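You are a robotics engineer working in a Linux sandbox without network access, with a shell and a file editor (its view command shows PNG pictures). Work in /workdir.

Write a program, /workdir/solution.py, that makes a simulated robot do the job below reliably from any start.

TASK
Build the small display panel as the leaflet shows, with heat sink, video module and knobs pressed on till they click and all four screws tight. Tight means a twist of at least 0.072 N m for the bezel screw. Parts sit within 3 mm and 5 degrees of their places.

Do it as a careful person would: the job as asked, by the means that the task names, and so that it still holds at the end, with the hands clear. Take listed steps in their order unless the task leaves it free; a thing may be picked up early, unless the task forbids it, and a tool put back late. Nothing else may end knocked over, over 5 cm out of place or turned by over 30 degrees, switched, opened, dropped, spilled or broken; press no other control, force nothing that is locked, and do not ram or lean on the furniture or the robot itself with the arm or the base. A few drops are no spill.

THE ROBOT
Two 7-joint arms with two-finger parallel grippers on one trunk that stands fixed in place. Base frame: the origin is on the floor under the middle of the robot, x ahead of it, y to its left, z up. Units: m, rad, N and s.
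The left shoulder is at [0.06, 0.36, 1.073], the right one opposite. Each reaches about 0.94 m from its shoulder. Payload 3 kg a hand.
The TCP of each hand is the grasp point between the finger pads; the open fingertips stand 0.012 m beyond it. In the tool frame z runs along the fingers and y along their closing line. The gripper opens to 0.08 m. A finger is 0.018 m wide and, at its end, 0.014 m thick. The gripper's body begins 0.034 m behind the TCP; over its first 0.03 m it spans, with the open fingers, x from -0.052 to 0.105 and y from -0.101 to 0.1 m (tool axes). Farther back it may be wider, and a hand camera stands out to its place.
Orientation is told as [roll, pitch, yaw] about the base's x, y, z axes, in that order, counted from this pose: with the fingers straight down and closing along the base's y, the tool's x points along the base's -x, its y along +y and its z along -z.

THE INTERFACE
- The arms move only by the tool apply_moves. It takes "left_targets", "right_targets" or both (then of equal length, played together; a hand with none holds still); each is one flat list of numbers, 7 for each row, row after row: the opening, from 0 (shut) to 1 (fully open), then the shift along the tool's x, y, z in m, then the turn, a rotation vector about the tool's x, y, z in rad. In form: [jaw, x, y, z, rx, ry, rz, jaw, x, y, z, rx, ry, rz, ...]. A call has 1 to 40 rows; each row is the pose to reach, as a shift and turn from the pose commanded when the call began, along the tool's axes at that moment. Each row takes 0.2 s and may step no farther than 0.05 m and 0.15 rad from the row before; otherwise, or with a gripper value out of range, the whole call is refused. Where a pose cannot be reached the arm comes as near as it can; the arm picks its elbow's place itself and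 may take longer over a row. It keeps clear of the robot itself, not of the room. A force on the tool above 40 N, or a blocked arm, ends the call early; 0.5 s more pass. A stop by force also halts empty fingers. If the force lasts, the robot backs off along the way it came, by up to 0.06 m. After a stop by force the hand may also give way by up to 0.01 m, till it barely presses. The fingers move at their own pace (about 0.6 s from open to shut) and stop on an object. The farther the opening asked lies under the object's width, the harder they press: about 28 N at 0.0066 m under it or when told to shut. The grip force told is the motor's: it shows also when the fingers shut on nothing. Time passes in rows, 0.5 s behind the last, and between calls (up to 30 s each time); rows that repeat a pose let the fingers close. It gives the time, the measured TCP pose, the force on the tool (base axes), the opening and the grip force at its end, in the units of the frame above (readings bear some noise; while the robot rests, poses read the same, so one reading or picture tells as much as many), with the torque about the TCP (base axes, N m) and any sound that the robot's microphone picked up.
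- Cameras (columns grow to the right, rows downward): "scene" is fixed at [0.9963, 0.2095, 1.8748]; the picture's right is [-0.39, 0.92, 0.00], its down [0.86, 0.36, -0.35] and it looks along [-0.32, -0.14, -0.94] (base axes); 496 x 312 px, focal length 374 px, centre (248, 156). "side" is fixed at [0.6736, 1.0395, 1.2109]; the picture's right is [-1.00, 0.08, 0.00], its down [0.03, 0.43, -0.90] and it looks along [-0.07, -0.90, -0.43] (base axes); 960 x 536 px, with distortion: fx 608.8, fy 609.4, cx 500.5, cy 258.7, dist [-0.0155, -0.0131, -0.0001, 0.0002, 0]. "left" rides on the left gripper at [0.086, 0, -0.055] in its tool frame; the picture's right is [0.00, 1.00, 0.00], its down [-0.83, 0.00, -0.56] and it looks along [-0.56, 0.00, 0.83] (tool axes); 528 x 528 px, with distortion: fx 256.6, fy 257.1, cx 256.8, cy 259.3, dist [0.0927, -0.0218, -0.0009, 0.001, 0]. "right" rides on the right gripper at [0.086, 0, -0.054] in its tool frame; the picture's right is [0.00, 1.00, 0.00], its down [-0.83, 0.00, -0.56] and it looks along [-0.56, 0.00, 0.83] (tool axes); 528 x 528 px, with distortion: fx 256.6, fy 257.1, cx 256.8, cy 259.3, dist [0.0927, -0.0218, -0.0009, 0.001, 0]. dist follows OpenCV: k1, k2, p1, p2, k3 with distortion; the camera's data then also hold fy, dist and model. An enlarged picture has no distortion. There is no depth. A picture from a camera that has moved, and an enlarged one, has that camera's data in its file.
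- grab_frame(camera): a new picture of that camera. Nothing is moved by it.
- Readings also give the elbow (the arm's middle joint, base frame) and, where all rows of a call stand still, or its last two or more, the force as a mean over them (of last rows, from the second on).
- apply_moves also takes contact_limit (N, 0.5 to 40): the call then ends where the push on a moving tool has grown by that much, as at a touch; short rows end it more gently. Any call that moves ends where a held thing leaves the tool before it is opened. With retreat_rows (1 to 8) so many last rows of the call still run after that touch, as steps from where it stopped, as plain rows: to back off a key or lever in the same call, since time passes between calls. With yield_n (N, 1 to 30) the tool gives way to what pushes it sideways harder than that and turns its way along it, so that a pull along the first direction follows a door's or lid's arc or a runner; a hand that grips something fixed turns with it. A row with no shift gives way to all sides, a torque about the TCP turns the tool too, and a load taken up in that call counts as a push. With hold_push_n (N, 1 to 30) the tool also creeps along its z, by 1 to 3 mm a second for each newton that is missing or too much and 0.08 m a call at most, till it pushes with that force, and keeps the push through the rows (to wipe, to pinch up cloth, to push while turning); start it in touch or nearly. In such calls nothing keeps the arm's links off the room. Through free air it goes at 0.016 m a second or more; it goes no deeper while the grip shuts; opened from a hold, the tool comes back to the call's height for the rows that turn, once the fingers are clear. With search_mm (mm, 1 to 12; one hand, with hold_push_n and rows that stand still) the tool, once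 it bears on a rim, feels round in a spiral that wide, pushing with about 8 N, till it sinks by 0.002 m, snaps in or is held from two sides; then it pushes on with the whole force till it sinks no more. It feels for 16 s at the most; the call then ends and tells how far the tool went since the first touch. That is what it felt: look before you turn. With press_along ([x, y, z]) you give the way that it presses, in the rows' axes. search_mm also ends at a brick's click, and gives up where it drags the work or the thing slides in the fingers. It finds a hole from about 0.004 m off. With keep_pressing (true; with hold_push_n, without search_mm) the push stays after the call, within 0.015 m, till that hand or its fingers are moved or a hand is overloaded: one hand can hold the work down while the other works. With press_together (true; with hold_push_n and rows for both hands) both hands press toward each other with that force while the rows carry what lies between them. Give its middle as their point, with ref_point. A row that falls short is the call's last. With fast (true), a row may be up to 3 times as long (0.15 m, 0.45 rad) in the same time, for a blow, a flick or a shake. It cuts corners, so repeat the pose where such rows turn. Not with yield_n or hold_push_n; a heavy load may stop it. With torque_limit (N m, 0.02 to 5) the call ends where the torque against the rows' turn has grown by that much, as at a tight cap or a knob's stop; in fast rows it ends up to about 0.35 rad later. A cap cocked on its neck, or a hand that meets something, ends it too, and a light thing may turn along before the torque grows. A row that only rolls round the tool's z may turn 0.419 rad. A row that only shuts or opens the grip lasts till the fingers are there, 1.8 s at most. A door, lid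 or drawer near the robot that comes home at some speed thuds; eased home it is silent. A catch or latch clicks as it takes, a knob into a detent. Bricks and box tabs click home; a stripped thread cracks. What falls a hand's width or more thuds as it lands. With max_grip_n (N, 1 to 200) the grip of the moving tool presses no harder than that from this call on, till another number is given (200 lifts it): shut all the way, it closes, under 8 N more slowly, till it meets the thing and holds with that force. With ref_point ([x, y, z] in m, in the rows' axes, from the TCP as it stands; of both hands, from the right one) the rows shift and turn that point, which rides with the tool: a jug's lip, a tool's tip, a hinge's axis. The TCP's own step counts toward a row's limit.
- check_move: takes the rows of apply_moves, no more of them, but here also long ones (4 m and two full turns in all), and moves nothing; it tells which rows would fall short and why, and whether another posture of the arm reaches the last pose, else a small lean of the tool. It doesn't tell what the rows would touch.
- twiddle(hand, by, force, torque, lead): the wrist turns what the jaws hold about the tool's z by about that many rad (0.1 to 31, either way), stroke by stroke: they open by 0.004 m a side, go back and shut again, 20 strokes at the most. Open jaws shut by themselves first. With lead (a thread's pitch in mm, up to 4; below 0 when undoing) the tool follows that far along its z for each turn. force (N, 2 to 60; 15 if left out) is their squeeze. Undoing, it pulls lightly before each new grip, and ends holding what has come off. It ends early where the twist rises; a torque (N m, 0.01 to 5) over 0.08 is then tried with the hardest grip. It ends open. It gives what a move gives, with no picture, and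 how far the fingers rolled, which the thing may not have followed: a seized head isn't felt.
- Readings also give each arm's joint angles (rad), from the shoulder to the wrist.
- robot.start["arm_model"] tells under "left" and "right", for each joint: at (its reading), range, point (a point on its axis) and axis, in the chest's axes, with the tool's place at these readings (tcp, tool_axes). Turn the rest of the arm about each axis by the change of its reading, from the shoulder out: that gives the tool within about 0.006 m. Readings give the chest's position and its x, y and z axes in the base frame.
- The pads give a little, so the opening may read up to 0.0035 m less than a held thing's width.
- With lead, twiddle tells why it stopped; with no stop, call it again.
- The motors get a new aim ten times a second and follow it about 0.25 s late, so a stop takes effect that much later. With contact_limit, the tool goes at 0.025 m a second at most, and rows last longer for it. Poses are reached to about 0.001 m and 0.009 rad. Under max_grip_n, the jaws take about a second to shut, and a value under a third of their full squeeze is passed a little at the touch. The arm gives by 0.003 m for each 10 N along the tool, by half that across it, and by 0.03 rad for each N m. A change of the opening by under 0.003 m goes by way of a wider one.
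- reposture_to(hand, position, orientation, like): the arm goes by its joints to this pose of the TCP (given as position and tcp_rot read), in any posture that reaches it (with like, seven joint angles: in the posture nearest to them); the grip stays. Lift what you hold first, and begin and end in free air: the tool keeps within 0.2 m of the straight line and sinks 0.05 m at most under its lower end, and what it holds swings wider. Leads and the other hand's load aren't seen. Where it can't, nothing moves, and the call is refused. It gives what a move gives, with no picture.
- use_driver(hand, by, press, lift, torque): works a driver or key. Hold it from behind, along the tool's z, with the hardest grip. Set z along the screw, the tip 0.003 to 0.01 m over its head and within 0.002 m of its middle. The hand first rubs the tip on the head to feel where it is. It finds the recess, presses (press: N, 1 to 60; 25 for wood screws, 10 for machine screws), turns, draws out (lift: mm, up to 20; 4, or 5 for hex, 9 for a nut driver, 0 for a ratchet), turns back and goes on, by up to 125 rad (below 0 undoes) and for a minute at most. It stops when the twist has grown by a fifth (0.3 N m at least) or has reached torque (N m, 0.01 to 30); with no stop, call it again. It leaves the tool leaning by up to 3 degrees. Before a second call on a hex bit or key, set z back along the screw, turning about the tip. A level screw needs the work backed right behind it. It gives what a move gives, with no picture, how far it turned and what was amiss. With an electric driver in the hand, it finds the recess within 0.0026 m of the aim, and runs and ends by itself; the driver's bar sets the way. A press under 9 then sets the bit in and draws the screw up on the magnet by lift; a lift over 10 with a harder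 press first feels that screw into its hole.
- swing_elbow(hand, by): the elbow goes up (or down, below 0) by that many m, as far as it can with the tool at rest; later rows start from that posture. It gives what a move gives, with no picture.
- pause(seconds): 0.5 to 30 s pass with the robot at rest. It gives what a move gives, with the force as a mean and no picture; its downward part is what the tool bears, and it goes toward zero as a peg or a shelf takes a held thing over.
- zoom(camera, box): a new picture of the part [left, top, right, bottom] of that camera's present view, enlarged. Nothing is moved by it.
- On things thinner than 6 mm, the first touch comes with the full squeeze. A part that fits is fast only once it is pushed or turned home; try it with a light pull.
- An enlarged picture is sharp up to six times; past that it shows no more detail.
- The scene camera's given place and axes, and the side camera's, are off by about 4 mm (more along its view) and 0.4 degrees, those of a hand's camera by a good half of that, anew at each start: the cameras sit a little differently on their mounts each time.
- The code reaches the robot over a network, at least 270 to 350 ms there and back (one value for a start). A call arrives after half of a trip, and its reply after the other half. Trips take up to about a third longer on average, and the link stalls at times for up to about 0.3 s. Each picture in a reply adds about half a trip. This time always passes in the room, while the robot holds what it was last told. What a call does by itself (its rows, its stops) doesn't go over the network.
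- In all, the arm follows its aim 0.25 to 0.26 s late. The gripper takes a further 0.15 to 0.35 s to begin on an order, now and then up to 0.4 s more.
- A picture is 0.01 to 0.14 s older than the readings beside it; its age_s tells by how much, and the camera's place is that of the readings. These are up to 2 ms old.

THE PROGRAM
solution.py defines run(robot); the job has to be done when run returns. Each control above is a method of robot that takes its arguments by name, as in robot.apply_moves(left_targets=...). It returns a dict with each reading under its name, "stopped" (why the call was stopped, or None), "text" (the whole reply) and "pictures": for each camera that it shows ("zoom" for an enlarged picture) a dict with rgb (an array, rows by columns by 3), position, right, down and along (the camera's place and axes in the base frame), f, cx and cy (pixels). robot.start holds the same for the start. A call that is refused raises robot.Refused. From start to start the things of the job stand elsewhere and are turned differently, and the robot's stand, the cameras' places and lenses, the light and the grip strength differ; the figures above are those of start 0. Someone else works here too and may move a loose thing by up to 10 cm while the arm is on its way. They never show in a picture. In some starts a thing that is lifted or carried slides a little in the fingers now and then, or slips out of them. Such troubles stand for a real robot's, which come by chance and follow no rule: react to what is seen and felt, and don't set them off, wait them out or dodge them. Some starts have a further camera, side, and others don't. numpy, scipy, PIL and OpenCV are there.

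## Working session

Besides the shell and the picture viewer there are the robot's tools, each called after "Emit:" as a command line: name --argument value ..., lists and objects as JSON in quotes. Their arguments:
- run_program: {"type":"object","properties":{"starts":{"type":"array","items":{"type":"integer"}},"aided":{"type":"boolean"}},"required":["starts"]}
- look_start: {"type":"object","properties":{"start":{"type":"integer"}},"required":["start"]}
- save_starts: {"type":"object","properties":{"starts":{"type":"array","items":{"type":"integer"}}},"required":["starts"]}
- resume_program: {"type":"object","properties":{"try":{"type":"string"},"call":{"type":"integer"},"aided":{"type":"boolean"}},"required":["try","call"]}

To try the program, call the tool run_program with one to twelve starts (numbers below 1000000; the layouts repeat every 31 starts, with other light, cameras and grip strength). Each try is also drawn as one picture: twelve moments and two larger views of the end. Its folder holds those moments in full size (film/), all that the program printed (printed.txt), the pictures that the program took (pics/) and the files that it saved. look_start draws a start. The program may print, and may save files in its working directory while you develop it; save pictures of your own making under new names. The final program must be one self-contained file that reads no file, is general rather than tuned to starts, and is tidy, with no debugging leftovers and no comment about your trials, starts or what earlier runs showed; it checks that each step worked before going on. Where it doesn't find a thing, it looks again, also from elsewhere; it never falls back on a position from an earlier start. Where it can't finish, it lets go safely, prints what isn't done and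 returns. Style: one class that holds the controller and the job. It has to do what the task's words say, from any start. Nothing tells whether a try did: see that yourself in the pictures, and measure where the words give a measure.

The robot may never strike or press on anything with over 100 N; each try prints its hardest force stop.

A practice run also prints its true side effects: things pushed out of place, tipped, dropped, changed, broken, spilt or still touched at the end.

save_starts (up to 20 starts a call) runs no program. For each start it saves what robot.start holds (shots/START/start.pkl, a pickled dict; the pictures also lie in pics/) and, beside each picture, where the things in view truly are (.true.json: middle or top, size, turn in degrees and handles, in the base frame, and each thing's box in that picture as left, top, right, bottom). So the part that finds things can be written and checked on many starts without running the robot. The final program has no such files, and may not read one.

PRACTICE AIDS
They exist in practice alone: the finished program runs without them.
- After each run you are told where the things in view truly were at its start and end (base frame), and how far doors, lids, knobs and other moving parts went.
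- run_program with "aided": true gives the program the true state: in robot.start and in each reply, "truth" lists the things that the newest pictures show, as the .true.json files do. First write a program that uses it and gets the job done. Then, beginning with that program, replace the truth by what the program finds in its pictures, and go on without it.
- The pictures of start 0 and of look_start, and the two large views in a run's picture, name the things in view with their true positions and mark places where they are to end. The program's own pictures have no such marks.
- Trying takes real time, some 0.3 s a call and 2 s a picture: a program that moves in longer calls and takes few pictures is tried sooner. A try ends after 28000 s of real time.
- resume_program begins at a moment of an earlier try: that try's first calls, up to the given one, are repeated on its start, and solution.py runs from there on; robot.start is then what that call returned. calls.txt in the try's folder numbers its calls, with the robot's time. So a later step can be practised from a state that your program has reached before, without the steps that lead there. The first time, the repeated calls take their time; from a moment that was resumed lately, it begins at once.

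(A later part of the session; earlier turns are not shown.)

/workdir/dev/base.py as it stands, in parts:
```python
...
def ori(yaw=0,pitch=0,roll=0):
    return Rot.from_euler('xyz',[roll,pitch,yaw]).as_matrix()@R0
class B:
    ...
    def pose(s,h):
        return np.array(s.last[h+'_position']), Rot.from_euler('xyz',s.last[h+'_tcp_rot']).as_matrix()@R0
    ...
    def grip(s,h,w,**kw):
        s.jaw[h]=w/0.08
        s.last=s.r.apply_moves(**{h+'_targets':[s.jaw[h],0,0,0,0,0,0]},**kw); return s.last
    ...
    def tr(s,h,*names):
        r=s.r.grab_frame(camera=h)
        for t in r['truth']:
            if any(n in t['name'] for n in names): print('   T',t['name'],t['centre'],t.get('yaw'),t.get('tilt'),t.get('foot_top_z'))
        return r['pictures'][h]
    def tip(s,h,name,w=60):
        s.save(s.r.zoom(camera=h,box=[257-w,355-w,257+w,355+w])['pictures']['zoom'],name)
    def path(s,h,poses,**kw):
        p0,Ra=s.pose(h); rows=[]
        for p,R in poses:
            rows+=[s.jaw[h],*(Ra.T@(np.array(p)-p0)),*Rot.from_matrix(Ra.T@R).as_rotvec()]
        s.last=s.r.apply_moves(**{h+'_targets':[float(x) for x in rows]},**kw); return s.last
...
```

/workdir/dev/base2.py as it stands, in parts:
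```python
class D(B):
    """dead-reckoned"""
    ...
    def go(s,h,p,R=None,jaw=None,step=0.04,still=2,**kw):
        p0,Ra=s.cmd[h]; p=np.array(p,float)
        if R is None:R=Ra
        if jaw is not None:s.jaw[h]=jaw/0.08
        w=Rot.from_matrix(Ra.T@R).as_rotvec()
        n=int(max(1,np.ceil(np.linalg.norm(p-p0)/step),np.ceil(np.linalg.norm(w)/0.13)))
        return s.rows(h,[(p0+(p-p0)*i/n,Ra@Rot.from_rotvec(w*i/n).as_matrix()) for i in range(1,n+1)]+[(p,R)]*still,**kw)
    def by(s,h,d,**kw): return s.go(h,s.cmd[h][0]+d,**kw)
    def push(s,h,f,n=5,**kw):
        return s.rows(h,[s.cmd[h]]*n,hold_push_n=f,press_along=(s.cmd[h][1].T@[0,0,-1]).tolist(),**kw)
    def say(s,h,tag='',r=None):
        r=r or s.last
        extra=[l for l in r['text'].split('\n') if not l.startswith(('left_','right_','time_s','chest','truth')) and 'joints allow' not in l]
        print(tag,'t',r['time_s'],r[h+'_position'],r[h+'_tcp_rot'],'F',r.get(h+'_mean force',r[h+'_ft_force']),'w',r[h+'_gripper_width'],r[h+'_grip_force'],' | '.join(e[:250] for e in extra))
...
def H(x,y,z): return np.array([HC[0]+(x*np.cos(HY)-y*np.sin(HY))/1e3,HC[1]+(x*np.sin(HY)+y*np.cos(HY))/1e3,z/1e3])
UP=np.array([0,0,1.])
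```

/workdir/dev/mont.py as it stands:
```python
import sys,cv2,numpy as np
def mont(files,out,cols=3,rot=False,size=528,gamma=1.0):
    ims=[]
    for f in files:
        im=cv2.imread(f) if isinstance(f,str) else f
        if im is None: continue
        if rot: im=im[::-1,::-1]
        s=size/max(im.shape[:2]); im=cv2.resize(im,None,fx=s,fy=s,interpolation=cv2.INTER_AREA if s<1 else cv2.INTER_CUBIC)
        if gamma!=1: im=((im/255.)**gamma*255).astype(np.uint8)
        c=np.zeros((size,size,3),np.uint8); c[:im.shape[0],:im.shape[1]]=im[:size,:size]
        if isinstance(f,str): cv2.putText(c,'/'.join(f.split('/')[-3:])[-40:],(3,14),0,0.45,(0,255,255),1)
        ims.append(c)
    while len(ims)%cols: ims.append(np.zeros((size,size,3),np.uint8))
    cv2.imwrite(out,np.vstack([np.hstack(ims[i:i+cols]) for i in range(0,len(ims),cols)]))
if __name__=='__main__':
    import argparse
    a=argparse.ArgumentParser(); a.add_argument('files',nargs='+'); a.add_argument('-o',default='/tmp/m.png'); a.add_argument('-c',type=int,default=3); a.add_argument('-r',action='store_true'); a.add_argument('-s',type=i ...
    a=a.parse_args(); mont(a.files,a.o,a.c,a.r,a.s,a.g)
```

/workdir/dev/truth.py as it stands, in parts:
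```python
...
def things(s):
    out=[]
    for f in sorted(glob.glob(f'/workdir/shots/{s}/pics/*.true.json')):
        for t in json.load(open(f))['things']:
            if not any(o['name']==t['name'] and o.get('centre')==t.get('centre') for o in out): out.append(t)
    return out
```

```bash
cd /workdir && cut -c1-1100 runs/014_start0/printed.txt; cd runs/014_start0;  python ../../dev/mont.py b0.png b1.png b2.png b3.png b4.png v0.png v1.png v3.png -o /workdir/pics/m.png -c 4 -s 400 -r -g 0.8
```

```text
above t 5.9 [0.611, 0.3818, 0.775] [0.0, 0.0, -1.71] F [0.13, 0.03, -0.24] w 0.0642 0.1 
touch t 8.9 [0.6106, 0.381, 0.7606] [0.0, 0.0, -1.71] F [-0.02, 0.16, -0.06] w 0.0642 0.1 
grip t 10.3 [0.6106, 0.381, 0.7606] [0.0, 0.0, -1.71] F [-0.08, 0.35, 0.0] w 0.0533 27.8 
   T main board [0.611, 0.381, 0.758] -98.0 0 [0.753, 0.764]
up t 13.1 [0.6105, 0.3811, 0.8395] [0.0, 0.0, -1.709] F [-0.23, -0.02, -0.13] w 0.0533 28.2 
   T main board [0.611, 0.381, 0.837] -98.0 0 [0.832, 0.843]
over t 18.7 [0.7444, 0.1124, 0.7874] [-0.004, 0.0, -1.57] F [-0.17, 0.2, -0.41] w 0.0533 28.5 
   T main board [0.744, 0.112, 0.785] -90.0 0 [0.78, 0.791]
down t 23.4 [0.7447, 0.1121, 0.7708] [0.0, 0.0, -1.571] F [0.3, 0.3, 0.9] w 0.0533 28.1 stopped in row 12 (left hand): the force on the tool changed by as much as was asked; the commanded pose now lies on the row's line, as far along as the tool got
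   T main board [0.745, 0.112, 0.768] -90.0 0 [0.763, 0.774]
open t 26.5 [0.7448, 0.1121, 0.7707] [0.0, 0.0, -1.571] F [-0.09, 0.3, 0.01] w 0.0599 0.2 
   T main board [0.745, 0.112, 0.768] -90.0 0 [0.763, 0.774]
   T main board [0.744, 0.112, 0.768] -90.0 0 [0.763, 0.774]
   T panel housing [0.744, 0.09, 0.784] -90.0 0 [0.754, 0.814]
at t 38.8 [0.6324, -0.0306, 0.766] [-0.01, -0.007, 0.992] F [-5.61, -3.15, 10.77] w 0.0513 0.1 
grip t 40.8 [0.6351, -0.0324, 0.7655] [-0.017, -0.003, 0.988] F [0.45, -5.04, 9.0] w 0.0389 28.3 
   T video module [0.635, -0.033, 0.747] -123.0 0 [0.74, 0.754]
up t 43.7 [0.6316, -0.0293, 0.8609] [-0.006, 0.0, 0.995] F [-0.21, -0.23, 0.08] w 0.0389 27.6 
   T video module [0.631, -0.03, 0.842] -123.0 1 [0.835, 0.85]
over t 49.0 [0.734, 0.0793, 0.8094] [0.0, -0.004, 1.534] F [0.7, 0.0, 0.1] w 0.0389 27.7 right hand out of reach, approached as far as the arm can: row 4 (row 4: the arm is stretched; short by 0.017 m and 0.0 rad)
   T video module [0.734, 0.079, 0.791] -92.0 1 [0.783, 0.798]
down t 52.2 [0.7333, 0.0792, 0.8033] [0.002, 0.0, 1.534] F [-1.0, 0.2, 0.3] w 0.0001 20.3 stopped in row 6 (right hand): the held thing left the tool; the commanded pose is now the measured one
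   T video module [0.743, 0.074, 0.772] -95.0 2 [0.765, 0.78]
search t 66.5 [0.7327, 0.0791, 0.7917] [0.0, 0.0, 1.534] F [0.11, -0.26, 2.49] w 0.0001 20.4 right hand out of reach, approached as far as the arm can: row 4, 5 (row 4: the arm is stretched; short by 0.0 m and 0.0 rad)
   T main board [0.745, 0.113, 0.768] -90.0 0 [0.763, 0.774]
   T video module [0.743, 0.075, 0.772] -95.0 2 [0.765, 0.78]
{'stopped': None, 'time_s': 66.5, 'left_position': [0.5503, 0.3489, 0.9997], 'left_tcp_rot': [-0.002, -0.004, -1.004], 'left_ft_force': [-0.3, 0.2, 0.3], 'left_mean force': [-0.06, 0.03, 0.01], 'left_moment': [0.01, 0.02, 0.03], 'left_gripper_width': 0.0602, 'left_grip_force': 0.0, 'left_joint angles': [0.037, -0.079, -0.014, 2.36, 0.003, 0.86, -0.983], 'left_elbow': [0.1176, 0.359, 1.3955], 'right_position': [0.7327, 0.0791, 0.7917], 'right_tcp_rot': [0.0, 0.0, 1.534], 'right_ft_force': [0.3, 0.0, 2.2], 'right_mean force': [0.11, -0.26, 2.49], 'right_moment': [0.03, -0.03, 0.02], 'right_gripper_width': 0.0001, 'right_grip_force': 20.4, 'right_joint angles': [0.536, 1.415, 0.15, 0.48, -0.157, 1.253, -0.927], 'right_elbow': [0.3318, -0.1828, 1.0427], 'right hand out of reach, approached as far as the arm can': 'row 4, 5 (row 4: the arm is stretched; short by 0.0 m and 0.0 rad)', "right joints allow a turn about the tool's z of": [0.175, 0.0], 'chest position': [0.0, 0.0001, 1.0732], 'chest axes': [[1.0, 0.0, 0.0001], [0.0, 1.0, 0.0], [-0.0001, 0.0, 1.0]], 'truth': [{'name': 'main boar
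```

View /workdir/pics/m.png

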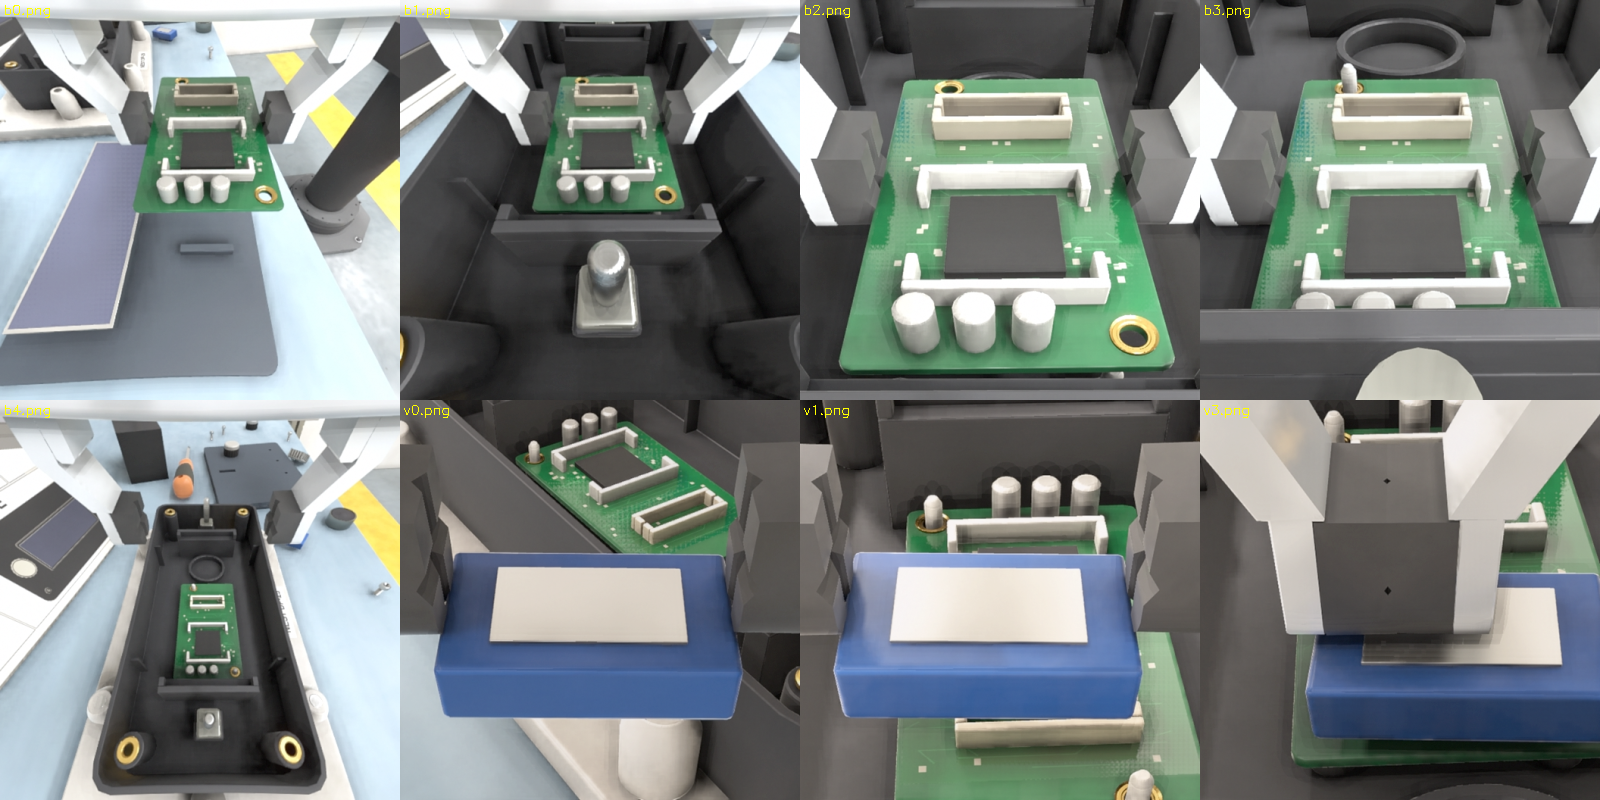

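```bash
cd /workdir && sed -n 14,22p runs/014_start0/calls.txt; cat dev/base.py dev/base2.py > solution.py && cat >> solution.py <<'EOF'
def run(robot):
    b=D(robot); h='right'
    b.go(h,[0.45,-0.3,1.05])
    h='left'
    R=ori(np.radians(-33)); P=np.array([0.631,-0.030,0.760])
    b.go(h,P+0.12*UP,R,jaw=0.032); b.go(h,P+0.02*UP,R); b.go(h,P,R,step=0.01,contact_limit=3); b.say(h,'at')
    b.grip(h,0); b.say(h,'grip'); b.by(h,0.03*UP); P=np.array([0.59,0.0,0.760]); b.go(h,P+0.03*UP,ori(0)); b.go(h,P-0.003*UP,contact_limit=3,step=0.005); b.say(h,'set'); b.grip(h,0.034); b.by(h,0.03*UP)
    R=ori(-np.pi/2); b.go(h,P+0.03*UP,R,jaw=0.05); b.tr(h,'video'); b.go(h,P,R,step=0.01,contact_limit=3); b.say(h,'at')
    b.grip(h,0); b.say(h,'grip'); b.tr(h,'video')
    b.by(h,0.1*UP,step=0.02); b.say(h,'up'); b.tr(h,'video'); b.tip(h,'v0',70)
    R=ori(HY); b.go(h,H(1,0,860),R); b.go(h,H(1,0,795),R,step=0.02); b.say(h,'over'); b.tr(h,'video'); b.tip(h,'v1',70)
    b.by(h,-0.02*UP,step=0.002,contact_limit=3); b.say(h,'down'); b.tr(h,'video'); b.tip(h,'v2',70)
    for f in (6,10,15,20,26):
        b.push(h,f,n=8); b.say(h,'push %d'%f); b.tr(h,'video','main board')
    b.tip(h,'v3',70)
EOF
```

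```text
14 24.3 s zoom
15 26.5 s apply_moves
16 26.9 s grab_frame
17 29.4 s apply_moves
18 29.8 s grab_frame
19 33.0 s apply_moves
20 35.9 s apply_moves
21 38.8 s apply_moves
22 40.8 s apply_moves
```

Emit:
resume_program --try "014_start0" --call 19 --aided true

```text
start 0: the program ran to its end; ended at 92 s after 36 calls; force stops 0; side effects: dp video is still touched; picture: runs/015_start0/film.png
truly, at the start (base frame, m): main board middle [0.611, 0.381, 0.758], turned -98.0 degrees; round speaker middle [0.551, -0.069, 0.747], turned -165.0 degrees; display module middle [0.69, 0.371, 0.758], turned -98.0 degrees; panel bezel middle [0.83, 0.459, 0.762], turned -84.0 degrees; heat sink middle [0.561, -0.269, 0.752], turned -49.0 degrees; video module middle [0.631, -0.03, 0.747], turned -123.0 degrees; bezel screw middle [0.701, -0.425, 0.748], turned -65.0 degrees; bezel screw middle [0.557, 0.061, 0.748], turned 27.0 degrees; bezel screw middle [0.73, -0.394, 0.748], turned -153.0 degrees; bezel screw middle [0.554, -0.379, 0.748], turned 143.0 degrees; control knob middle [0.693, -0.285, 0.76], turned 97.0 degrees; control knob middle [0.628, -0.463, 0.749], turned -59.0 degrees; display rest middle [0.65, 0.376, 0.746], turned -98.0 degrees; small parts board middle [0.657, -0.224, 0.745], turned -83.0 degrees; panel housing middle [0.745, 0.09, 0.784], turned -90.0 degrees; electric cross screwdriver middle [0.864, -0.252, 0.899], turned -71.0 degrees
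truly, at the end (base frame, m): main board middle [0.745, 0.112, 0.768], turned -90.0 degrees; round speaker middle [0.551, -0.069, 0.747], turned -165.0 degrees; display module middle [0.69, 0.371, 0.758], turned -98.0 degrees; panel bezel middle [0.83, 0.459, 0.762], turned -84.0 degrees; heat sink middle [0.561, -0.269, 0.752], turned -49.0 degrees; video module middle [0.749, 0.091, 0.777], turned -90.0 degrees; bezel screw middle [0.701, -0.425, 0.748], turned -65.0 degrees; bezel screw middle [0.557, 0.061, 0.748], turned 27.0 degrees; bezel screw middle [0.73, -0.394, 0.748], turned -153.0 degrees; bezel screw middle [0.554, -0.379, 0.748], turned 143.0 degrees; control knob middle [0.693, -0.285, 0.76], turned 97.0 degrees; control knob middle [0.628, -0.463, 0.749], turned -59.0 degrees; panel housing middle [0.745, 0.09, 0.784], turned -90.0 degrees; leaflet middle [0.995, 0.086, 0.873], turned -104.0 degrees; display rest middle [0.65, 0.376, 0.746], turned -98.0 degrees; cross screwdriver middle [0.782, -0.24, 0.755], turned -90.0 degrees
truly, parts that move: way bar (green end pushed in: it drives in; red: o slides from -5 (shut) to 5 (open) mm: 5 at the start, 5 to 5 on the way, 5 at the end; electric cross screwdriver shaft turns from 0 (shut) to 360 (open) degrees: 0 at the start, 0 to 0 on the way, 0 at the end
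at t 42.7 [0.6327, -0.0278, 0.7597] [0.002, 0.002, -0.576] F [0.01, 0.0, -0.12] w 0.0321 0.0 
grip t 44.2 [0.6328, -0.0278, 0.7599] [0.002, 0.002, -0.576] F [-0.27, -0.19, 0.21] w 0.0252 27.6 
set t 50.8 [0.591, 0.0021, 0.7598] [0.004, 0.0, 0.005] F [-0.4, 0.1, 0.3] w 0.0252 27.9 stopped in row 8 (left hand): the force on the tool changed by as much as was asked; the commanded pose now lies on the row's line, as far along as the tool got
   T video module [0.591, 0.002, 0.747] -89.0 0 [0.74, 0.754]
at t 60.9 [0.5899, 0.0001, 0.7598] [0.002, 0.0, -1.573] F [0.05, -0.16, 0.28] w 0.0502 0.0 
grip t 62.9 [0.5896, -0.0007, 0.7602] [0.002, 0.0, -1.571] F [-0.07, -0.02, 0.08] w 0.0392 28.4 
   T video module [0.59, 0.002, 0.747] -91.0 1 [0.74, 0.755]
up t 65.7 [0.589, -0.0007, 0.8592] [0.002, 0.0, -1.571] F [0.13, 0.25, 0.14] w 0.0392 28.0 
   T video module [0.589, 0.002, 0.846] -91.0 1 [0.839, 0.854]
over t 71.5 [0.7447, 0.0894, 0.7947] [0.002, 0.0, -1.573] F [0.06, -0.21, -0.55] w 0.0392 27.7 
   T video module [0.745, 0.092, 0.782] -91.0 1 [0.775, 0.789]
down t 74.5 [0.7449, 0.0892, 0.7899] [0.002, 0.0, -1.573] F [-0.3, -0.3, 0.6] w 0.0392 28.4 stopped in row 5 (left hand): the force on the tool changed by as much as was asked; the commanded pose now lies on the row's line, as far along as the tool got
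   T video module [0.745, 0.092, 0.777] -91.0 1 [0.77, 0.784]
push 6 t 78.4 [0.746, 0.0892, 0.7897] [0.004, 0.0, -1.573] F [-0.86, 0.29, 5.44] w 0.0392 27.7 
   T main board [0.745, 0.112, 0.768] -90.0 0 [0.763, 0.774]
   T video module [0.746, 0.092, 0.777] -91.0 1 [0.77, 0.784]
push 10 t 81.5 [0.7464, 0.0891, 0.7897] [0.007, 0.0, -1.571] F [-1.08, 0.49, 9.51] w 0.0392 28.1 
   T main board [0.745, 0.112, 0.768] -90.0 0 [0.763, 0.774]
   T video module [0.747, 0.092, 0.777] -91.0 1 [0.769, 0.784]
push 15 t 84.7 [0.747, 0.0889, 0.7896] [0.009, 0.002, -1.571] F [-1.67, 1.09, 14.17] w 0.0392 28.3 
   T main board [0.745, 0.112, 0.768] -90.0 0 [0.763, 0.774]
   T video module [0.747, 0.092, 0.777] -91.0 1 [0.769, 0.784]
push 20 t 87.8 [0.7475, 0.0886, 0.7895] [0.01, 0.0, -1.571] F [-1.85, 0.82, 19.1] w 0.0392 27.8 
   T main board [0.745, 0.112, 0.768] -90.0 0 [0.763, 0.774]
   T video module [0.748, 0.092, 0.777] -91.0 1 [0.769, 0.784]
push 26 t 90.9 [0.7482, 0.0878, 0.7888] [0.016, -0.002, -1.571] F [-3.62, 0.71, 25.05] w 0.0391 28.2 
   T main board [0.745, 0.112, 0.768] -90.0 0 [0.763, 0.774]
   T video module [0.749, 0.091, 0.777] -90.0 2 [0.769, 0.784]
```

```bash
cd /workdir && cut -c1-500 runs/015_start0/printed.txt
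```

```text
at t 42.7 [0.6327, -0.0278, 0.7597] [0.002, 0.002, -0.576] F [0.01, 0.0, -0.12] w 0.0321 0.0 
grip t 44.2 [0.6328, -0.0278, 0.7599] [0.002, 0.002, -0.576] F [-0.27, -0.19, 0.21] w 0.0252 27.6 
set t 50.8 [0.591, 0.0021, 0.7598] [0.004, 0.0, 0.005] F [-0.4, 0.1, 0.3] w 0.0252 27.9 stopped in row 8 (left hand): the force on the tool changed by as much as was asked; the commanded pose now lies on the row's line, as far along as the tool got
   T video module [0.591, 0.002, 0.747] -89.0 0 [0.74, 0.754]
at t 60.9 [0.5899, 0.0001, 0.7598] [0.002, 0.0, -1.573] F [0.05, -0.16, 0.28] w 0.0502 0.0 
grip t 62.9 [0.5896, -0.0007, 0.7602] [0.002, 0.0, -1.571] F [-0.07, -0.02, 0.08] w 0.0392 28.4 
   T video module [0.59, 0.002, 0.747] -91.0 1 [0.74, 0.755]
up t 65.7 [0.589, -0.0007, 0.8592] [0.002, 0.0, -1.571] F [0.13, 0.25, 0.14] w 0.0392 28.0 
   T video module [0.589, 0.002, 0.846] -91.0 1 [0.839, 0.854]
over t 71.5 [0.7447, 0.0894, 0.7947] [0.002, 0.0, -1.573] F [0.06, -0.21, -0.55] w 0.0392 27.7 
   T video module [0.745, 0.092, 0.782] -91.0 1 [0.775, 0.789]
down t 74.5 [0.7449, 0.0892, 0.7899] [0.002, 0.0, -1.573] F [-0.3, -0.3, 0.6] w 0.0392 28.4 stopped in row 5 (left hand): the force on the tool changed by as much as was asked; the commanded pose now lies on the row's line, as far along as the tool got
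   T video module [0.745, 0.092, 0.777] -91.0 1 [0.77, 0.784]
push 6 t 78.4 [0.746, 0.0892, 0.7897] [0.004, 0.0, -1.573] F [-0.86, 0.29, 5.44] w 0.0392 27.7 
   T main board [0.745, 0.112, 0.768] -90.0 0 [0.763, 0.774]
   T video module [0.746, 0.092, 0.777] -91.0 1 [0.77, 0.784]
push 10 t 81.5 [0.7464, 0.0891, 0.7897] [0.007, 0.0, -1.571] F [-1.08, 0.49, 9.51] w 0.0392 28.1 
   T main board [0.745, 0.112, 0.768] -90.0 0 [0.763, 0.774]
   T video module [0.747, 0.092, 0.777] -91.0 1 [0.769, 0.784]
push 15 t 84.7 [0.747, 0.0889, 0.7896] [0.009, 0.002, -1.571] F [-1.67, 1.09, 14.17] w 0.0392 28.3 
   T main board [0.745, 0.112, 0.768] -90.0 0 [0.763, 0.774]
   T video module [0.747, 0.092, 0.777] -91.0 1 [0.769, 0.784]
push 20 t 87.8 [0.7475, 0.0886, 0.7895] [0.01, 0.0, -1.571] F [-1.85, 0.82, 19.1] w 0.0392 27.8 
   T main board [0.745, 0.112, 0.768] -90.0 0 [0.763, 0.774]
   T video module [0.748, 0.092, 0.777] -91.0 1 [0.769, 0.784]
push 26 t 90.9 [0.7482, 0.0878, 0.7888] [0.016, -0.002, -1.571] F [-3.62, 0.71, 25.05] w 0.0391 28.2 
   T main board [0.745, 0.112, 0.768] -90.0 0 [0.763, 0.774]
   T video module [0.749, 0.091, 0.777] -90.0 2 [0.769, 0.784]
```

```bash
cd /workdir && grep -n . runs/015_start0/calls.txt | sed -n 36,46p; cat >> dev/base2.py <<'EOF'
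def where(b,h,name,near=None):
    c=[t for t in b.r.grab_frame(camera=h)['truth'] if t['name']==name]
    p=b.pose(h)[0] if near is None else near
    t=min(c,key=lambda t:np.linalg.norm(t['centre']-p)); return np.array(t['centre']),np.radians(t['yaw'])
def sync(b,h,g=0.6):
    p,R=b.cmd[h]; q,Q=b.pose(h); b.cmd[h]=(p+g*(q-p),R@Rot.from_rotvec(g*Rot.from_matrix(R.T@Q).as_rotvec()).as_matrix())
def align(b,h,name,T):
    c,_=where(b,h,name); d=T-c; d[2]=-0.002; print('   align',d); b.by(h,d)
EOF
cat dev/base.py dev/base2.py > solution.py && cat >> solution.py <<'EOF'
def run(robot):
    b=D(robot); h='left'; b.jaw[h]=0
    align(b,h,'video module',H(1,0,0)+[0.001,0.001,0]); b.tr(h,'video')
    b.by(h,-0.02*UP,step=0.002,contact_limit=3); b.say(h,'down'); b.tr(h,'video'); b.tip(h,'v2',70)
    b.push(h,10,search_mm=3); b.say(h,'search'); b.tr(h,'video','main board')
    for f in (15,20,26):
        b.push(h,f,n=8); b.say(h,'push %d'%f); b.tr(h,'video','main board')
    b.tip(h,'v3',70)
EOF
```

```text
36:36 66.2 s grab_frame
37:37 66.8 s zoom
38:38 69.4 s apply_moves
39:39 71.5 s apply_moves
40:40 72.0 s grab_frame
41:41 72.6 s zoom
42:42 74.5 s apply_moves
43:43 74.9 s grab_frame
44:44 75.5 s zoom
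45:45 78.4 s apply_moves
46:46 78.9 s grab_frame
```

Emit:
resume_program --try "015_start0" --call 41 --aided true

```text
start 0: the program ran to its end; ended at 101 s after 15 calls; force stops 0; side effects: dp video is still touched; picture: runs/016_start0/film.png
truly, at the start (base frame, m): main board middle [0.611, 0.381, 0.758], turned -98.0 degrees; round speaker middle [0.551, -0.069, 0.747], turned -165.0 degrees; display module middle [0.69, 0.371, 0.758], turned -98.0 degrees; panel bezel middle [0.83, 0.459, 0.762], turned -84.0 degrees; heat sink middle [0.561, -0.269, 0.752], turned -49.0 degrees; video module middle [0.631, -0.03, 0.747], turned -123.0 degrees; bezel screw middle [0.701, -0.425, 0.748], turned -65.0 degrees; bezel screw middle [0.557, 0.061, 0.748], turned 27.0 degrees; bezel screw middle [0.73, -0.394, 0.748], turned -153.0 degrees; bezel screw middle [0.554, -0.379, 0.748], turned 143.0 degrees; control knob middle [0.693, -0.285, 0.76], turned 97.0 degrees; control knob middle [0.628, -0.463, 0.749], turned -59.0 degrees; display rest middle [0.65, 0.376, 0.746], turned -98.0 degrees; small parts board middle [0.657, -0.224, 0.745], turned -83.0 degrees; panel housing middle [0.745, 0.09, 0.784], turned -90.0 degrees; electric cross screwdriver middle [0.864, -0.252, 0.899], turned -71.0 degrees
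truly, at the end (base frame, m): main board middle [0.746, 0.113, 0.768], turned -90.0 degrees; round speaker middle [0.551, -0.069, 0.747], turned -165.0 degrees; display module middle [0.69, 0.371, 0.758], turned -98.0 degrees; panel bezel middle [0.83, 0.459, 0.762], turned -84.0 degrees; heat sink middle [0.561, -0.269, 0.752], turned -49.0 degrees; video module middle [0.746, 0.09, 0.772], turned -90.0 degrees; bezel screw middle [0.701, -0.425, 0.748], turned -65.0 degrees; bezel screw middle [0.557, 0.061, 0.748], turned 27.0 degrees; bezel screw middle [0.73, -0.394, 0.748], turned -153.0 degrees; bezel screw middle [0.554, -0.379, 0.748], turned 143.0 degrees; control knob middle [0.693, -0.285, 0.76], turned 97.0 degrees; control knob middle [0.628, -0.463, 0.749], turned -59.0 degrees; panel housing middle [0.745, 0.09, 0.784], turned -90.0 degrees; leaflet middle [0.995, 0.086, 0.873], turned -104.0 degrees; display rest middle [0.65, 0.376, 0.746], turned -98.0 degrees; cross screwdriver middle [0.782, -0.24, 0.755], turned -90.0 degrees
truly, parts that move: way bar (green end pushed in: it drives in; red: o slides from -5 (shut) to 5 (open) mm: 5 at the start, 5 to 5 on the way, 5 at the end; electric cross screwdriver shaft turns from 0 (shut) to 360 (open) degrees: 0 at the start, 0 to 0 on the way, 0 at the end
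   align [-0.00033686 -0.00094    -0.002     ]
   T video module [0.745, 0.091, 0.78] -90.0 1 [0.773, 0.788]
down t 77.3 [0.7453, 0.0876, 0.7912] [0.002, 0.002, -1.567] F [-0.4, -0.4, -0.2] w 0.0387 28.2 heard: snap | stopped in row 5 (left hand): the force on the tool changed by as much as was asked; the commanded pose now lies on the row's line, as far along as the tool got
   T video module [0.745, 0.09, 0.775] -90.0 1 [0.768, 0.783]
search t 89.7 [0.7455, 0.088, 0.788] [-0.004, -0.002, -1.559] F [-0.2, -0.57, 7.19] w 0.0387 28.0 the left tool went since the first touch: [-0.0001, 0.0005, -0.0002] | stopped in row 5 (left hand): it sank and bears again, or is held from two sides; the commanded pose is now the measured one
   T main board [0.745, 0.113, 0.769] -90.0 0 [0.763, 0.774]
   T video module [0.746, 0.09, 0.772] -89.0 0 [0.765, 0.78]
push 15 t 92.8 [0.7457, 0.0879, 0.7879] [0.0, -0.002, -1.562] F [-7.84, 2.23, 13.5] w 0.0387 27.4 
   T main board [0.746, 0.113, 0.768] -90.0 0 [0.763, 0.774]
   T video module [0.746, 0.09, 0.772] -89.0 0 [0.765, 0.779]
push 20 t 95.9 [0.7459, 0.0877, 0.7879] [-0.002, -0.004, -1.562] F [-10.47, 3.57, 19.49] w 0.0387 27.6 
   T main board [0.746, 0.113, 0.768] -90.0 0 [0.763, 0.774]
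   T video module [0.746, 0.09, 0.772] -90.0 0 [0.765, 0.779]
push 26 t 99.0 [0.7462, 0.0875, 0.7866] [0.0, -0.005, -1.562] F [-11.48, 3.12, 25.07] w 0.0387 27.5 
   T main board [0.746, 0.113, 0.768] -90.0 0 [0.763, 0.774]
   T video module [0.746, 0.09, 0.772] -90.0 0 [0.765, 0.779]
```

```bash
cd /workdir && cat dev/base.py dev/base2.py > solution.py && cat >> solution.py <<'EOF'
def run(robot):
    b=D(robot); h='left'; b.jaw[h]=0
    align(b,h,'video module',H(1,0,0)+[0.001,0.001,0]); b.tr(h,'video')
    for i in range(9):
        b.by(h,-0.001*UP,still=3); b.say(h,'down'); b.tr(h,'video')
    for i in range(10):
        b.by(h,0.001*UP,still=3); b.say(h,'up'); b.tr(h,'video')
    for i in range(9):
        b.by(h,-0.001*UP,still=3); b.say(h,'down'); b.tr(h,'video')
        if 'heard' in b.last: print(repr(b.last['heard']))
EOF
```

```text
(no output)
```

Emit:
resume_program --try "015_start0" --call 41 --aided true

```text
start 0: the program ran to its end; ended at 140 s after 59 calls; force stops 0; side effects: dp video is still touched; picture: runs/017_start0/film.png
truly, at the start (base frame, m): main board middle [0.611, 0.381, 0.758], turned -98.0 degrees; round speaker middle [0.551, -0.069, 0.747], turned -165.0 degrees; display module middle [0.69, 0.371, 0.758], turned -98.0 degrees; panel bezel middle [0.83, 0.459, 0.762], turned -84.0 degrees; heat sink middle [0.561, -0.269, 0.752], turned -49.0 degrees; video module middle [0.631, -0.03, 0.747], turned -123.0 degrees; bezel screw middle [0.701, -0.425, 0.748], turned -65.0 degrees; bezel screw middle [0.557, 0.061, 0.748], turned 27.0 degrees; bezel screw middle [0.73, -0.394, 0.748], turned -153.0 degrees; bezel screw middle [0.554, -0.379, 0.748], turned 143.0 degrees; control knob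 middle [0.693, -0.285, 0.76], turned 97.0 degrees; control knob middle [0.628, -0.463, 0.749], turned -59.0 degrees; display rest middle [0.65, 0.376, 0.746], turned -98.0 degrees; small parts board middle [0.657, -0.224, 0.745], turned -83.0 degrees; panel housing middle [0.745, 0.09, 0.784], turned -90.0 degrees; electric cross screwdriver middle [0.864, -0.252, 0.899], turned -71.0 degrees
truly, at the end (base frame, m): main board middle [0.745, 0.113, 0.769], turned -90.0 degrees; round speaker middle [0.551, -0.069, 0.747], turned -165.0 degrees; display module middle [0.69, 0.371, 0.758], turned -98.0 degrees; panel bezel middle [0.83, 0.459, 0.762], turned -84.0 degrees; heat sink middle [0.561, -0.269, 0.752], turned -49.0 degrees; video module middle [0.745, 0.09, 0.773], turned -90.0 degrees; bezel screw middle [0.701, -0.425, 0.748], turned -65.0 degrees; bezel screw middle [0.557, 0.061, 0.748], turned 27.0 degrees; bezel screw middle [0.73, -0.394, 0.748], turned -153.0 degrees; bezel screw middle [0.554, -0.379, 0.748], turned 143.0 degrees; control knob middle [0.693, -0.285, 0.76], turned 97.0 degrees; control knob middle [0.628, -0.463, 0.749], turned -59.0 degrees; panel housing middle [0.745, 0.091, 0.784], turned -90.0 degrees; leaflet middle [0.995, 0.086, 0.873], turned -104.0 degrees; display rest middle [0.65, 0.376, 0.746], turned -98.0 degrees; cross screwdriver middle [0.782, -0.24, 0.755], turned -90.0 degrees
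1.567] F [0.09, -0.13, -0.24] w 0.0387 28.2 
   T video module [0.745, 0.089, 0.775] -90.0 1 [0.768, 0.783]
up t 107.0 [0.7456, 0.0871, 0.7926] [0.002, 0.002, -1.567] F [-0.16, -0.02, -0.54] w 0.0387 28.4 
   T video module [0.746, 0.09, 0.777] -90.0 1 [0.769, 0.784]
up t 109.3 [0.7449, 0.0877, 0.7933] [0.002, 0.002, -1.567] F [0.11, -0.68, -0.39] w 0.0387 28.0 
   T video module [0.745, 0.09, 0.778] -90.0 1 [0.77, 0.785]
up t 111.7 [0.7449, 0.0878, 0.7941] [0.002, 0.002, -1.567] F [-0.11, -0.2, -0.55] w 0.0387 28.2 
   T video module [0.745, 0.09, 0.778] -90.0 1 [0.771, 0.786]
up t 114.0 [0.7449, 0.0876, 0.7951] [0.002, 0.002, -1.567] F [0.11, -0.21, -0.26] w 0.0387 28.3 
   T video module [0.745, 0.09, 0.779] -90.0 1 [0.772, 0.787]
up t 116.3 [0.7456, 0.089, 0.7962] [0.003, 0.002, -1.567] F [0.03, -0.26, 0.31] w 0.0387 27.9 
   T video module [0.746, 0.091, 0.78] -90.0 1 [0.773, 0.788]
up t 118.6 [0.7459, 0.0879, 0.7968] [0.002, 0.002, -1.567] F [-0.3, 0.01, -0.29] w 0.0387 28.1 
   T video module [0.746, 0.09, 0.781] -90.0 1 [0.774, 0.788]
down t 120.9 [0.7453, 0.088, 0.7966] [0.002, 0.002, -1.567] F [0.04, -0.04, -0.41] w 0.0387 28.2 
   T video module [0.745, 0.09, 0.781] -90.0 1 [0.773, 0.788]
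down t 123.1 [0.745, 0.0878, 0.7954] [0.002, 0.002, -1.567] F [-0.16, -0.1, -0.17] w 0.0387 27.9 
   T video module [0.745, 0.09, 0.78] -90.0 1 [0.772, 0.787]
down t 125.5 [0.745, 0.0878, 0.7942] [0.002, 0.002, -1.567] F [-0.18, -0.53, -0.16] w 0.0387 27.9 
   T video module [0.745, 0.09, 0.778] -90.0 1 [0.771, 0.786]
down t 127.8 [0.7451, 0.0878, 0.7931] [0.002, 0.002, -1.567] F [-0.33, -0.48, -0.44] w 0.0387 27.9 
   T video module [0.745, 0.09, 0.777] -90.0 1 [0.77, 0.785]
down t 130.2 [0.7452, 0.0878, 0.7921] [0.002, 0.002, -1.567] F [-0.29, 0.3, -0.63] w 0.0387 28.3 
   T video module [0.745, 0.09, 0.776] -90.0 1 [0.769, 0.784]
down t 132.4 [0.7453, 0.0876, 0.7909] [0.002, 0.002, -1.567] F [0.12, -0.36, -0.3] w 0.0387 27.8 
   T video module [0.745, 0.09, 0.775] -90.0 1 [0.768, 0.782]
down t 134.7 [0.7453, 0.0876, 0.7908] [0.002, 0.002, -1.567] F [0.04, 0.14, -0.25] w 0.0387 28.3 
   T video module [0.745, 0.09, 0.775] -90.0 1 [0.768, 0.782]
down t 137.0 [0.7451, 0.0875, 0.7898] [0.002, 0.002, -1.567] F [-0.02, -0.05, -0.23] w 0.0387 27.7 
   T video module [0.745, 0.09, 0.774] -90.0 1 [0.767, 0.781]
down t 139.4 [0.7445, 0.0873, 0.7884] [0.003, 0.002, -1.567] F [0.52, 0.27, 0.03] w 0.0387 27.5 
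   T video module [0.745, 0.09, 0.773] -90.0 1 [0.765, 0.78]
```

```bash
cd /workdir && cut -c1-500 runs/017_start0/printed.txt | sed 's/   T video module//' | paste - - | head -32
```

```text
   align [-0.00033686 -0.00094    -0.002     ]	 [0.745, 0.091, 0.78] -90.0 1 [0.773, 0.788]
down t 77.2 [0.7454, 0.0879, 0.7952] [0.002, 0.002, -1.567] F [0.19, 0.17, 0.07] w 0.0387 28.0 	 [0.745, 0.09, 0.779] -90.0 1 [0.772, 0.787]
down t 79.4 [0.7454, 0.0879, 0.7952] [0.002, 0.002, -1.567] F [-0.06, 0.07, -0.18] w 0.0387 27.8 	 [0.745, 0.09, 0.779] -90.0 1 [0.772, 0.787]
down t 81.7 [0.7454, 0.0877, 0.7937] [0.002, 0.002, -1.567] F [-0.15, 0.12, -0.1] w 0.0387 28.1 	 [0.745, 0.09, 0.778] -90.0 1 [0.77, 0.785]
down t 84.1 [0.7457, 0.0876, 0.7923] [0.002, 0.002, -1.567] F [0.04, -0.21, 0.25] w 0.0387 28.1 	 [0.746, 0.09, 0.776] -90.0 1 [0.769, 0.784]
down t 86.4 [0.7454, 0.0875, 0.7903] [0.002, 0.002, -1.567] F [-0.48, -0.14, 0.71] w 0.0387 28.3 	 [0.745, 0.09, 0.775] -90.0 1 [0.767, 0.782]
down t 88.6 [0.7455, 0.0873, 0.7897] [0.002, 0.002, -1.567] F [-0.2, -0.15, -0.16] w 0.0387 27.7 	 [0.745, 0.09, 0.774] -90.0 1 [0.766, 0.781]
down t 91.0 [0.7455, 0.0872, 0.7892] [0.002, 0.002, -1.567] F [-0.45, 0.04, 1.17] w 0.0387 27.5 	 [0.745, 0.09, 0.773] -90.0 1 [0.766, 0.781]
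down t 93.4 [0.7456, 0.0876, 0.789] [0.002, 0.002, -1.567] F [-0.13, 0.22, 2.18] w 0.0387 27.6 	 [0.745, 0.09, 0.773] -90.0 1 [0.766, 0.781]
down t 95.7 [0.7451, 0.0875, 0.7881] [0.0, 0.0, -1.567] F [-0.76, 0.54, 3.21] w 0.0387 28.1 heard: snap	 [0.745, 0.09, 0.772] -90.0 1 [0.765, 0.78]
up t 97.9 [0.7451, 0.0875, 0.7884] [0.002, 0.0, -1.567] F [0.0, -0.11, 1.72] w 0.0387 28.0 	 [0.745, 0.09, 0.773] -90.0 1 [0.765, 0.78]
up t 100.1 [0.7457, 0.0876, 0.789] [0.002, 0.002, -1.567] F [-0.04, -0.15, -0.71] w 0.0387 27.7 	 [0.746, 0.09, 0.773] -90.0 1 [0.766, 0.781]
up t 102.5 [0.7448, 0.0872, 0.7902] [0.003, 0.002, -1.567] F [0.26, -0.1, -0.46] w 0.0387 27.9 	 [0.745, 0.089, 0.774] -90.0 1 [0.767, 0.782]
up t 104.7 [0.7448, 0.0871, 0.7912] [0.002, 0.002, -1.567] F [0.09, -0.13, -0.24] w 0.0387 28.2 	 [0.745, 0.089, 0.775] -90.0 1 [0.768, 0.783]
up t 107.0 [0.7456, 0.0871, 0.7926] [0.002, 0.002, -1.567] F [-0.16, -0.02, -0.54] w 0.0387 28.4 	 [0.746, 0.09, 0.777] -90.0 1 [0.769, 0.784]
up t 109.3 [0.7449, 0.0877, 0.7933] [0.002, 0.002, -1.567] F [0.11, -0.68, -0.39] w 0.0387 28.0 	 [0.745, 0.09, 0.778] -90.0 1 [0.77, 0.785]
up t 111.7 [0.7449, 0.0878, 0.7941] [0.002, 0.002, -1.567] F [-0.11, -0.2, -0.55] w 0.0387 28.2 	 [0.745, 0.09, 0.778] -90.0 1 [0.771, 0.786]
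up t 114.0 [0.7449, 0.0876, 0.7951] [0.002, 0.002, -1.567] F [0.11, -0.21, -0.26] w 0.0387 28.3 	 [0.745, 0.09, 0.779] -90.0 1 [0.772, 0.787]
up t 116.3 [0.7456, 0.089, 0.7962] [0.003, 0.002, -1.567] F [0.03, -0.26, 0.31] w 0.0387 27.9 	 [0.746, 0.091, 0.78] -90.0 1 [0.773, 0.788]
up t 118.6 [0.7459, 0.0879, 0.7968] [0.002, 0.002, -1.567] F [-0.3, 0.01, -0.29] w 0.0387 28.1 	 [0.746, 0.09, 0.781] -90.0 1 [0.774, 0.788]
down t 120.9 [0.7453, 0.088, 0.7966] [0.002, 0.002, -1.567] F [0.04, -0.04, -0.41] w 0.0387 28.2 	 [0.745, 0.09, 0.781] -90.0 1 [0.773, 0.788]
down t 123.1 [0.745, 0.0878, 0.7954] [0.002, 0.002, -1.567] F [-0.16, -0.1, -0.17] w 0.0387 27.9 	 [0.745, 0.09, 0.78] -90.0 1 [0.772, 0.787]
down t 125.5 [0.745, 0.0878, 0.7942] [0.002, 0.002, -1.567] F [-0.18, -0.53, -0.16] w 0.0387 27.9 	 [0.745, 0.09, 0.778] -90.0 1 [0.771, 0.786]
down t 127.8 [0.7451, 0.0878, 0.7931] [0.002, 0.002, -1.567] F [-0.33, -0.48, -0.44] w 0.0387 27.9 	 [0.745, 0.09, 0.777] -90.0 1 [0.77, 0.785]
down t 130.2 [0.7452, 0.0878, 0.7921] [0.002, 0.002, -1.567] F [-0.29, 0.3, -0.63] w 0.0387 28.3 	 [0.745, 0.09, 0.776] -90.0 1 [0.769, 0.784]
down t 132.4 [0.7453, 0.0876, 0.7909] [0.002, 0.002, -1.567] F [0.12, -0.36, -0.3] w 0.0387 27.8 	 [0.745, 0.09, 0.775] -90.0 1 [0.768, 0.782]
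down t 134.7 [0.7453, 0.0876, 0.7908] [0.002, 0.002, -1.567] F [0.04, 0.14, -0.25] w 0.0387 28.3 	 [0.745, 0.09, 0.775] -90.0 1 [0.768, 0.782]
down t 137.0 [0.7451, 0.0875, 0.7898] [0.002, 0.002, -1.567] F [-0.02, -0.05, -0.23] w 0.0387 27.7 	 [0.745, 0.09, 0.774] -90.0 1 [0.767, 0.781]
down t 139.4 [0.7445, 0.0873, 0.7884] [0.003, 0.002, -1.567] F [0.52, 0.27, 0.03] w 0.0387 27.5 	 [0.745, 0.09, 0.773] -90.0 1 [0.765, 0.78]
```

```bash
cd /workdir
python dev/mont.py $(for i in 1 2 3 4 5 6 7 8 9 10 11 12 13 14 15; do echo shots/$i/pics/000_right.png; done) -o pics/m.png -c 5 -s 380 -r; cat dev/truth.py; python -c "
import sys; sys.path.insert(0,'dev')
from truth import things
import collections
c=collections.Counter()
for s in range(20):
    for t in things(s): c[t['name']]+=1
print(c)
for s in range(20):
    print(s,[(t['centre'],t['yaw']) for t in things(s) if t['name'] in('panel housing',)],[(t['name'],t['tilt']) for t in things(s) if t.get('tilt',0)>3])
"
```

```text
import json,glob
def things(s):
    out=[]
    for f in sorted(glob.glob(f'/workdir/shots/{s}/pics/*.true.json')):
        for t in json.load(open(f))['things']:
            if not any(o['name']==t['name'] and o.get('centre')==t.get('centre') for o in out): out.append(t)
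    return out
Counter({'bezel screw': 79, 'control knob': 40, 'main board': 20, 'round speaker': 20, 'display module': 20, 'panel bezel': 20, 'heat sink': 20, 'video module': 20, 'small parts board': 18, 'display rest': 17, 'electric cross screwdriver': 13, 'panel housing': 10, 'bezel rest': 8, 'way bar (green end pushed in: it drives in; red: o': 7, 'cross screwdriver': 6, 'electric cross screwdriver shaft': 1})
0 [([0.745, 0.09, 0.784], -90.0)] [('heat sink', 24)]
1 [] []
2 [] []
3 [] []
4 [([0.745, -0.01, 0.784], -90.0)] []
5 [([0.745, 0.04, 0.784], -90.0)] [('round speaker', 33), ('video module', 32), ('bezel screw', 78)]
6 [([0.745, 0.09, 0.784], -90.0)] []
7 [] []
8 [] []
9 [] []
10 [([0.795, 0.14, 0.784], -90.0)] [('video module', 34)]
11 [] [('heat sink', 32), ('bezel screw', 78)]
12 [([0.795, 0.04, 0.784], -90.0)] [('video module', 28)]
13 [([0.695, -0.01, 0.784], -90.0)] []
14 [] []
15 [] []
16 [([0.745, -0.01, 0.784], -90.0)] []
17 [([0.695, 0.09, 0.784], -90.0)] []
18 [] []
19 [([0.695, 0.14, 0.784], -90.0)] [('control knob', 33)]
```

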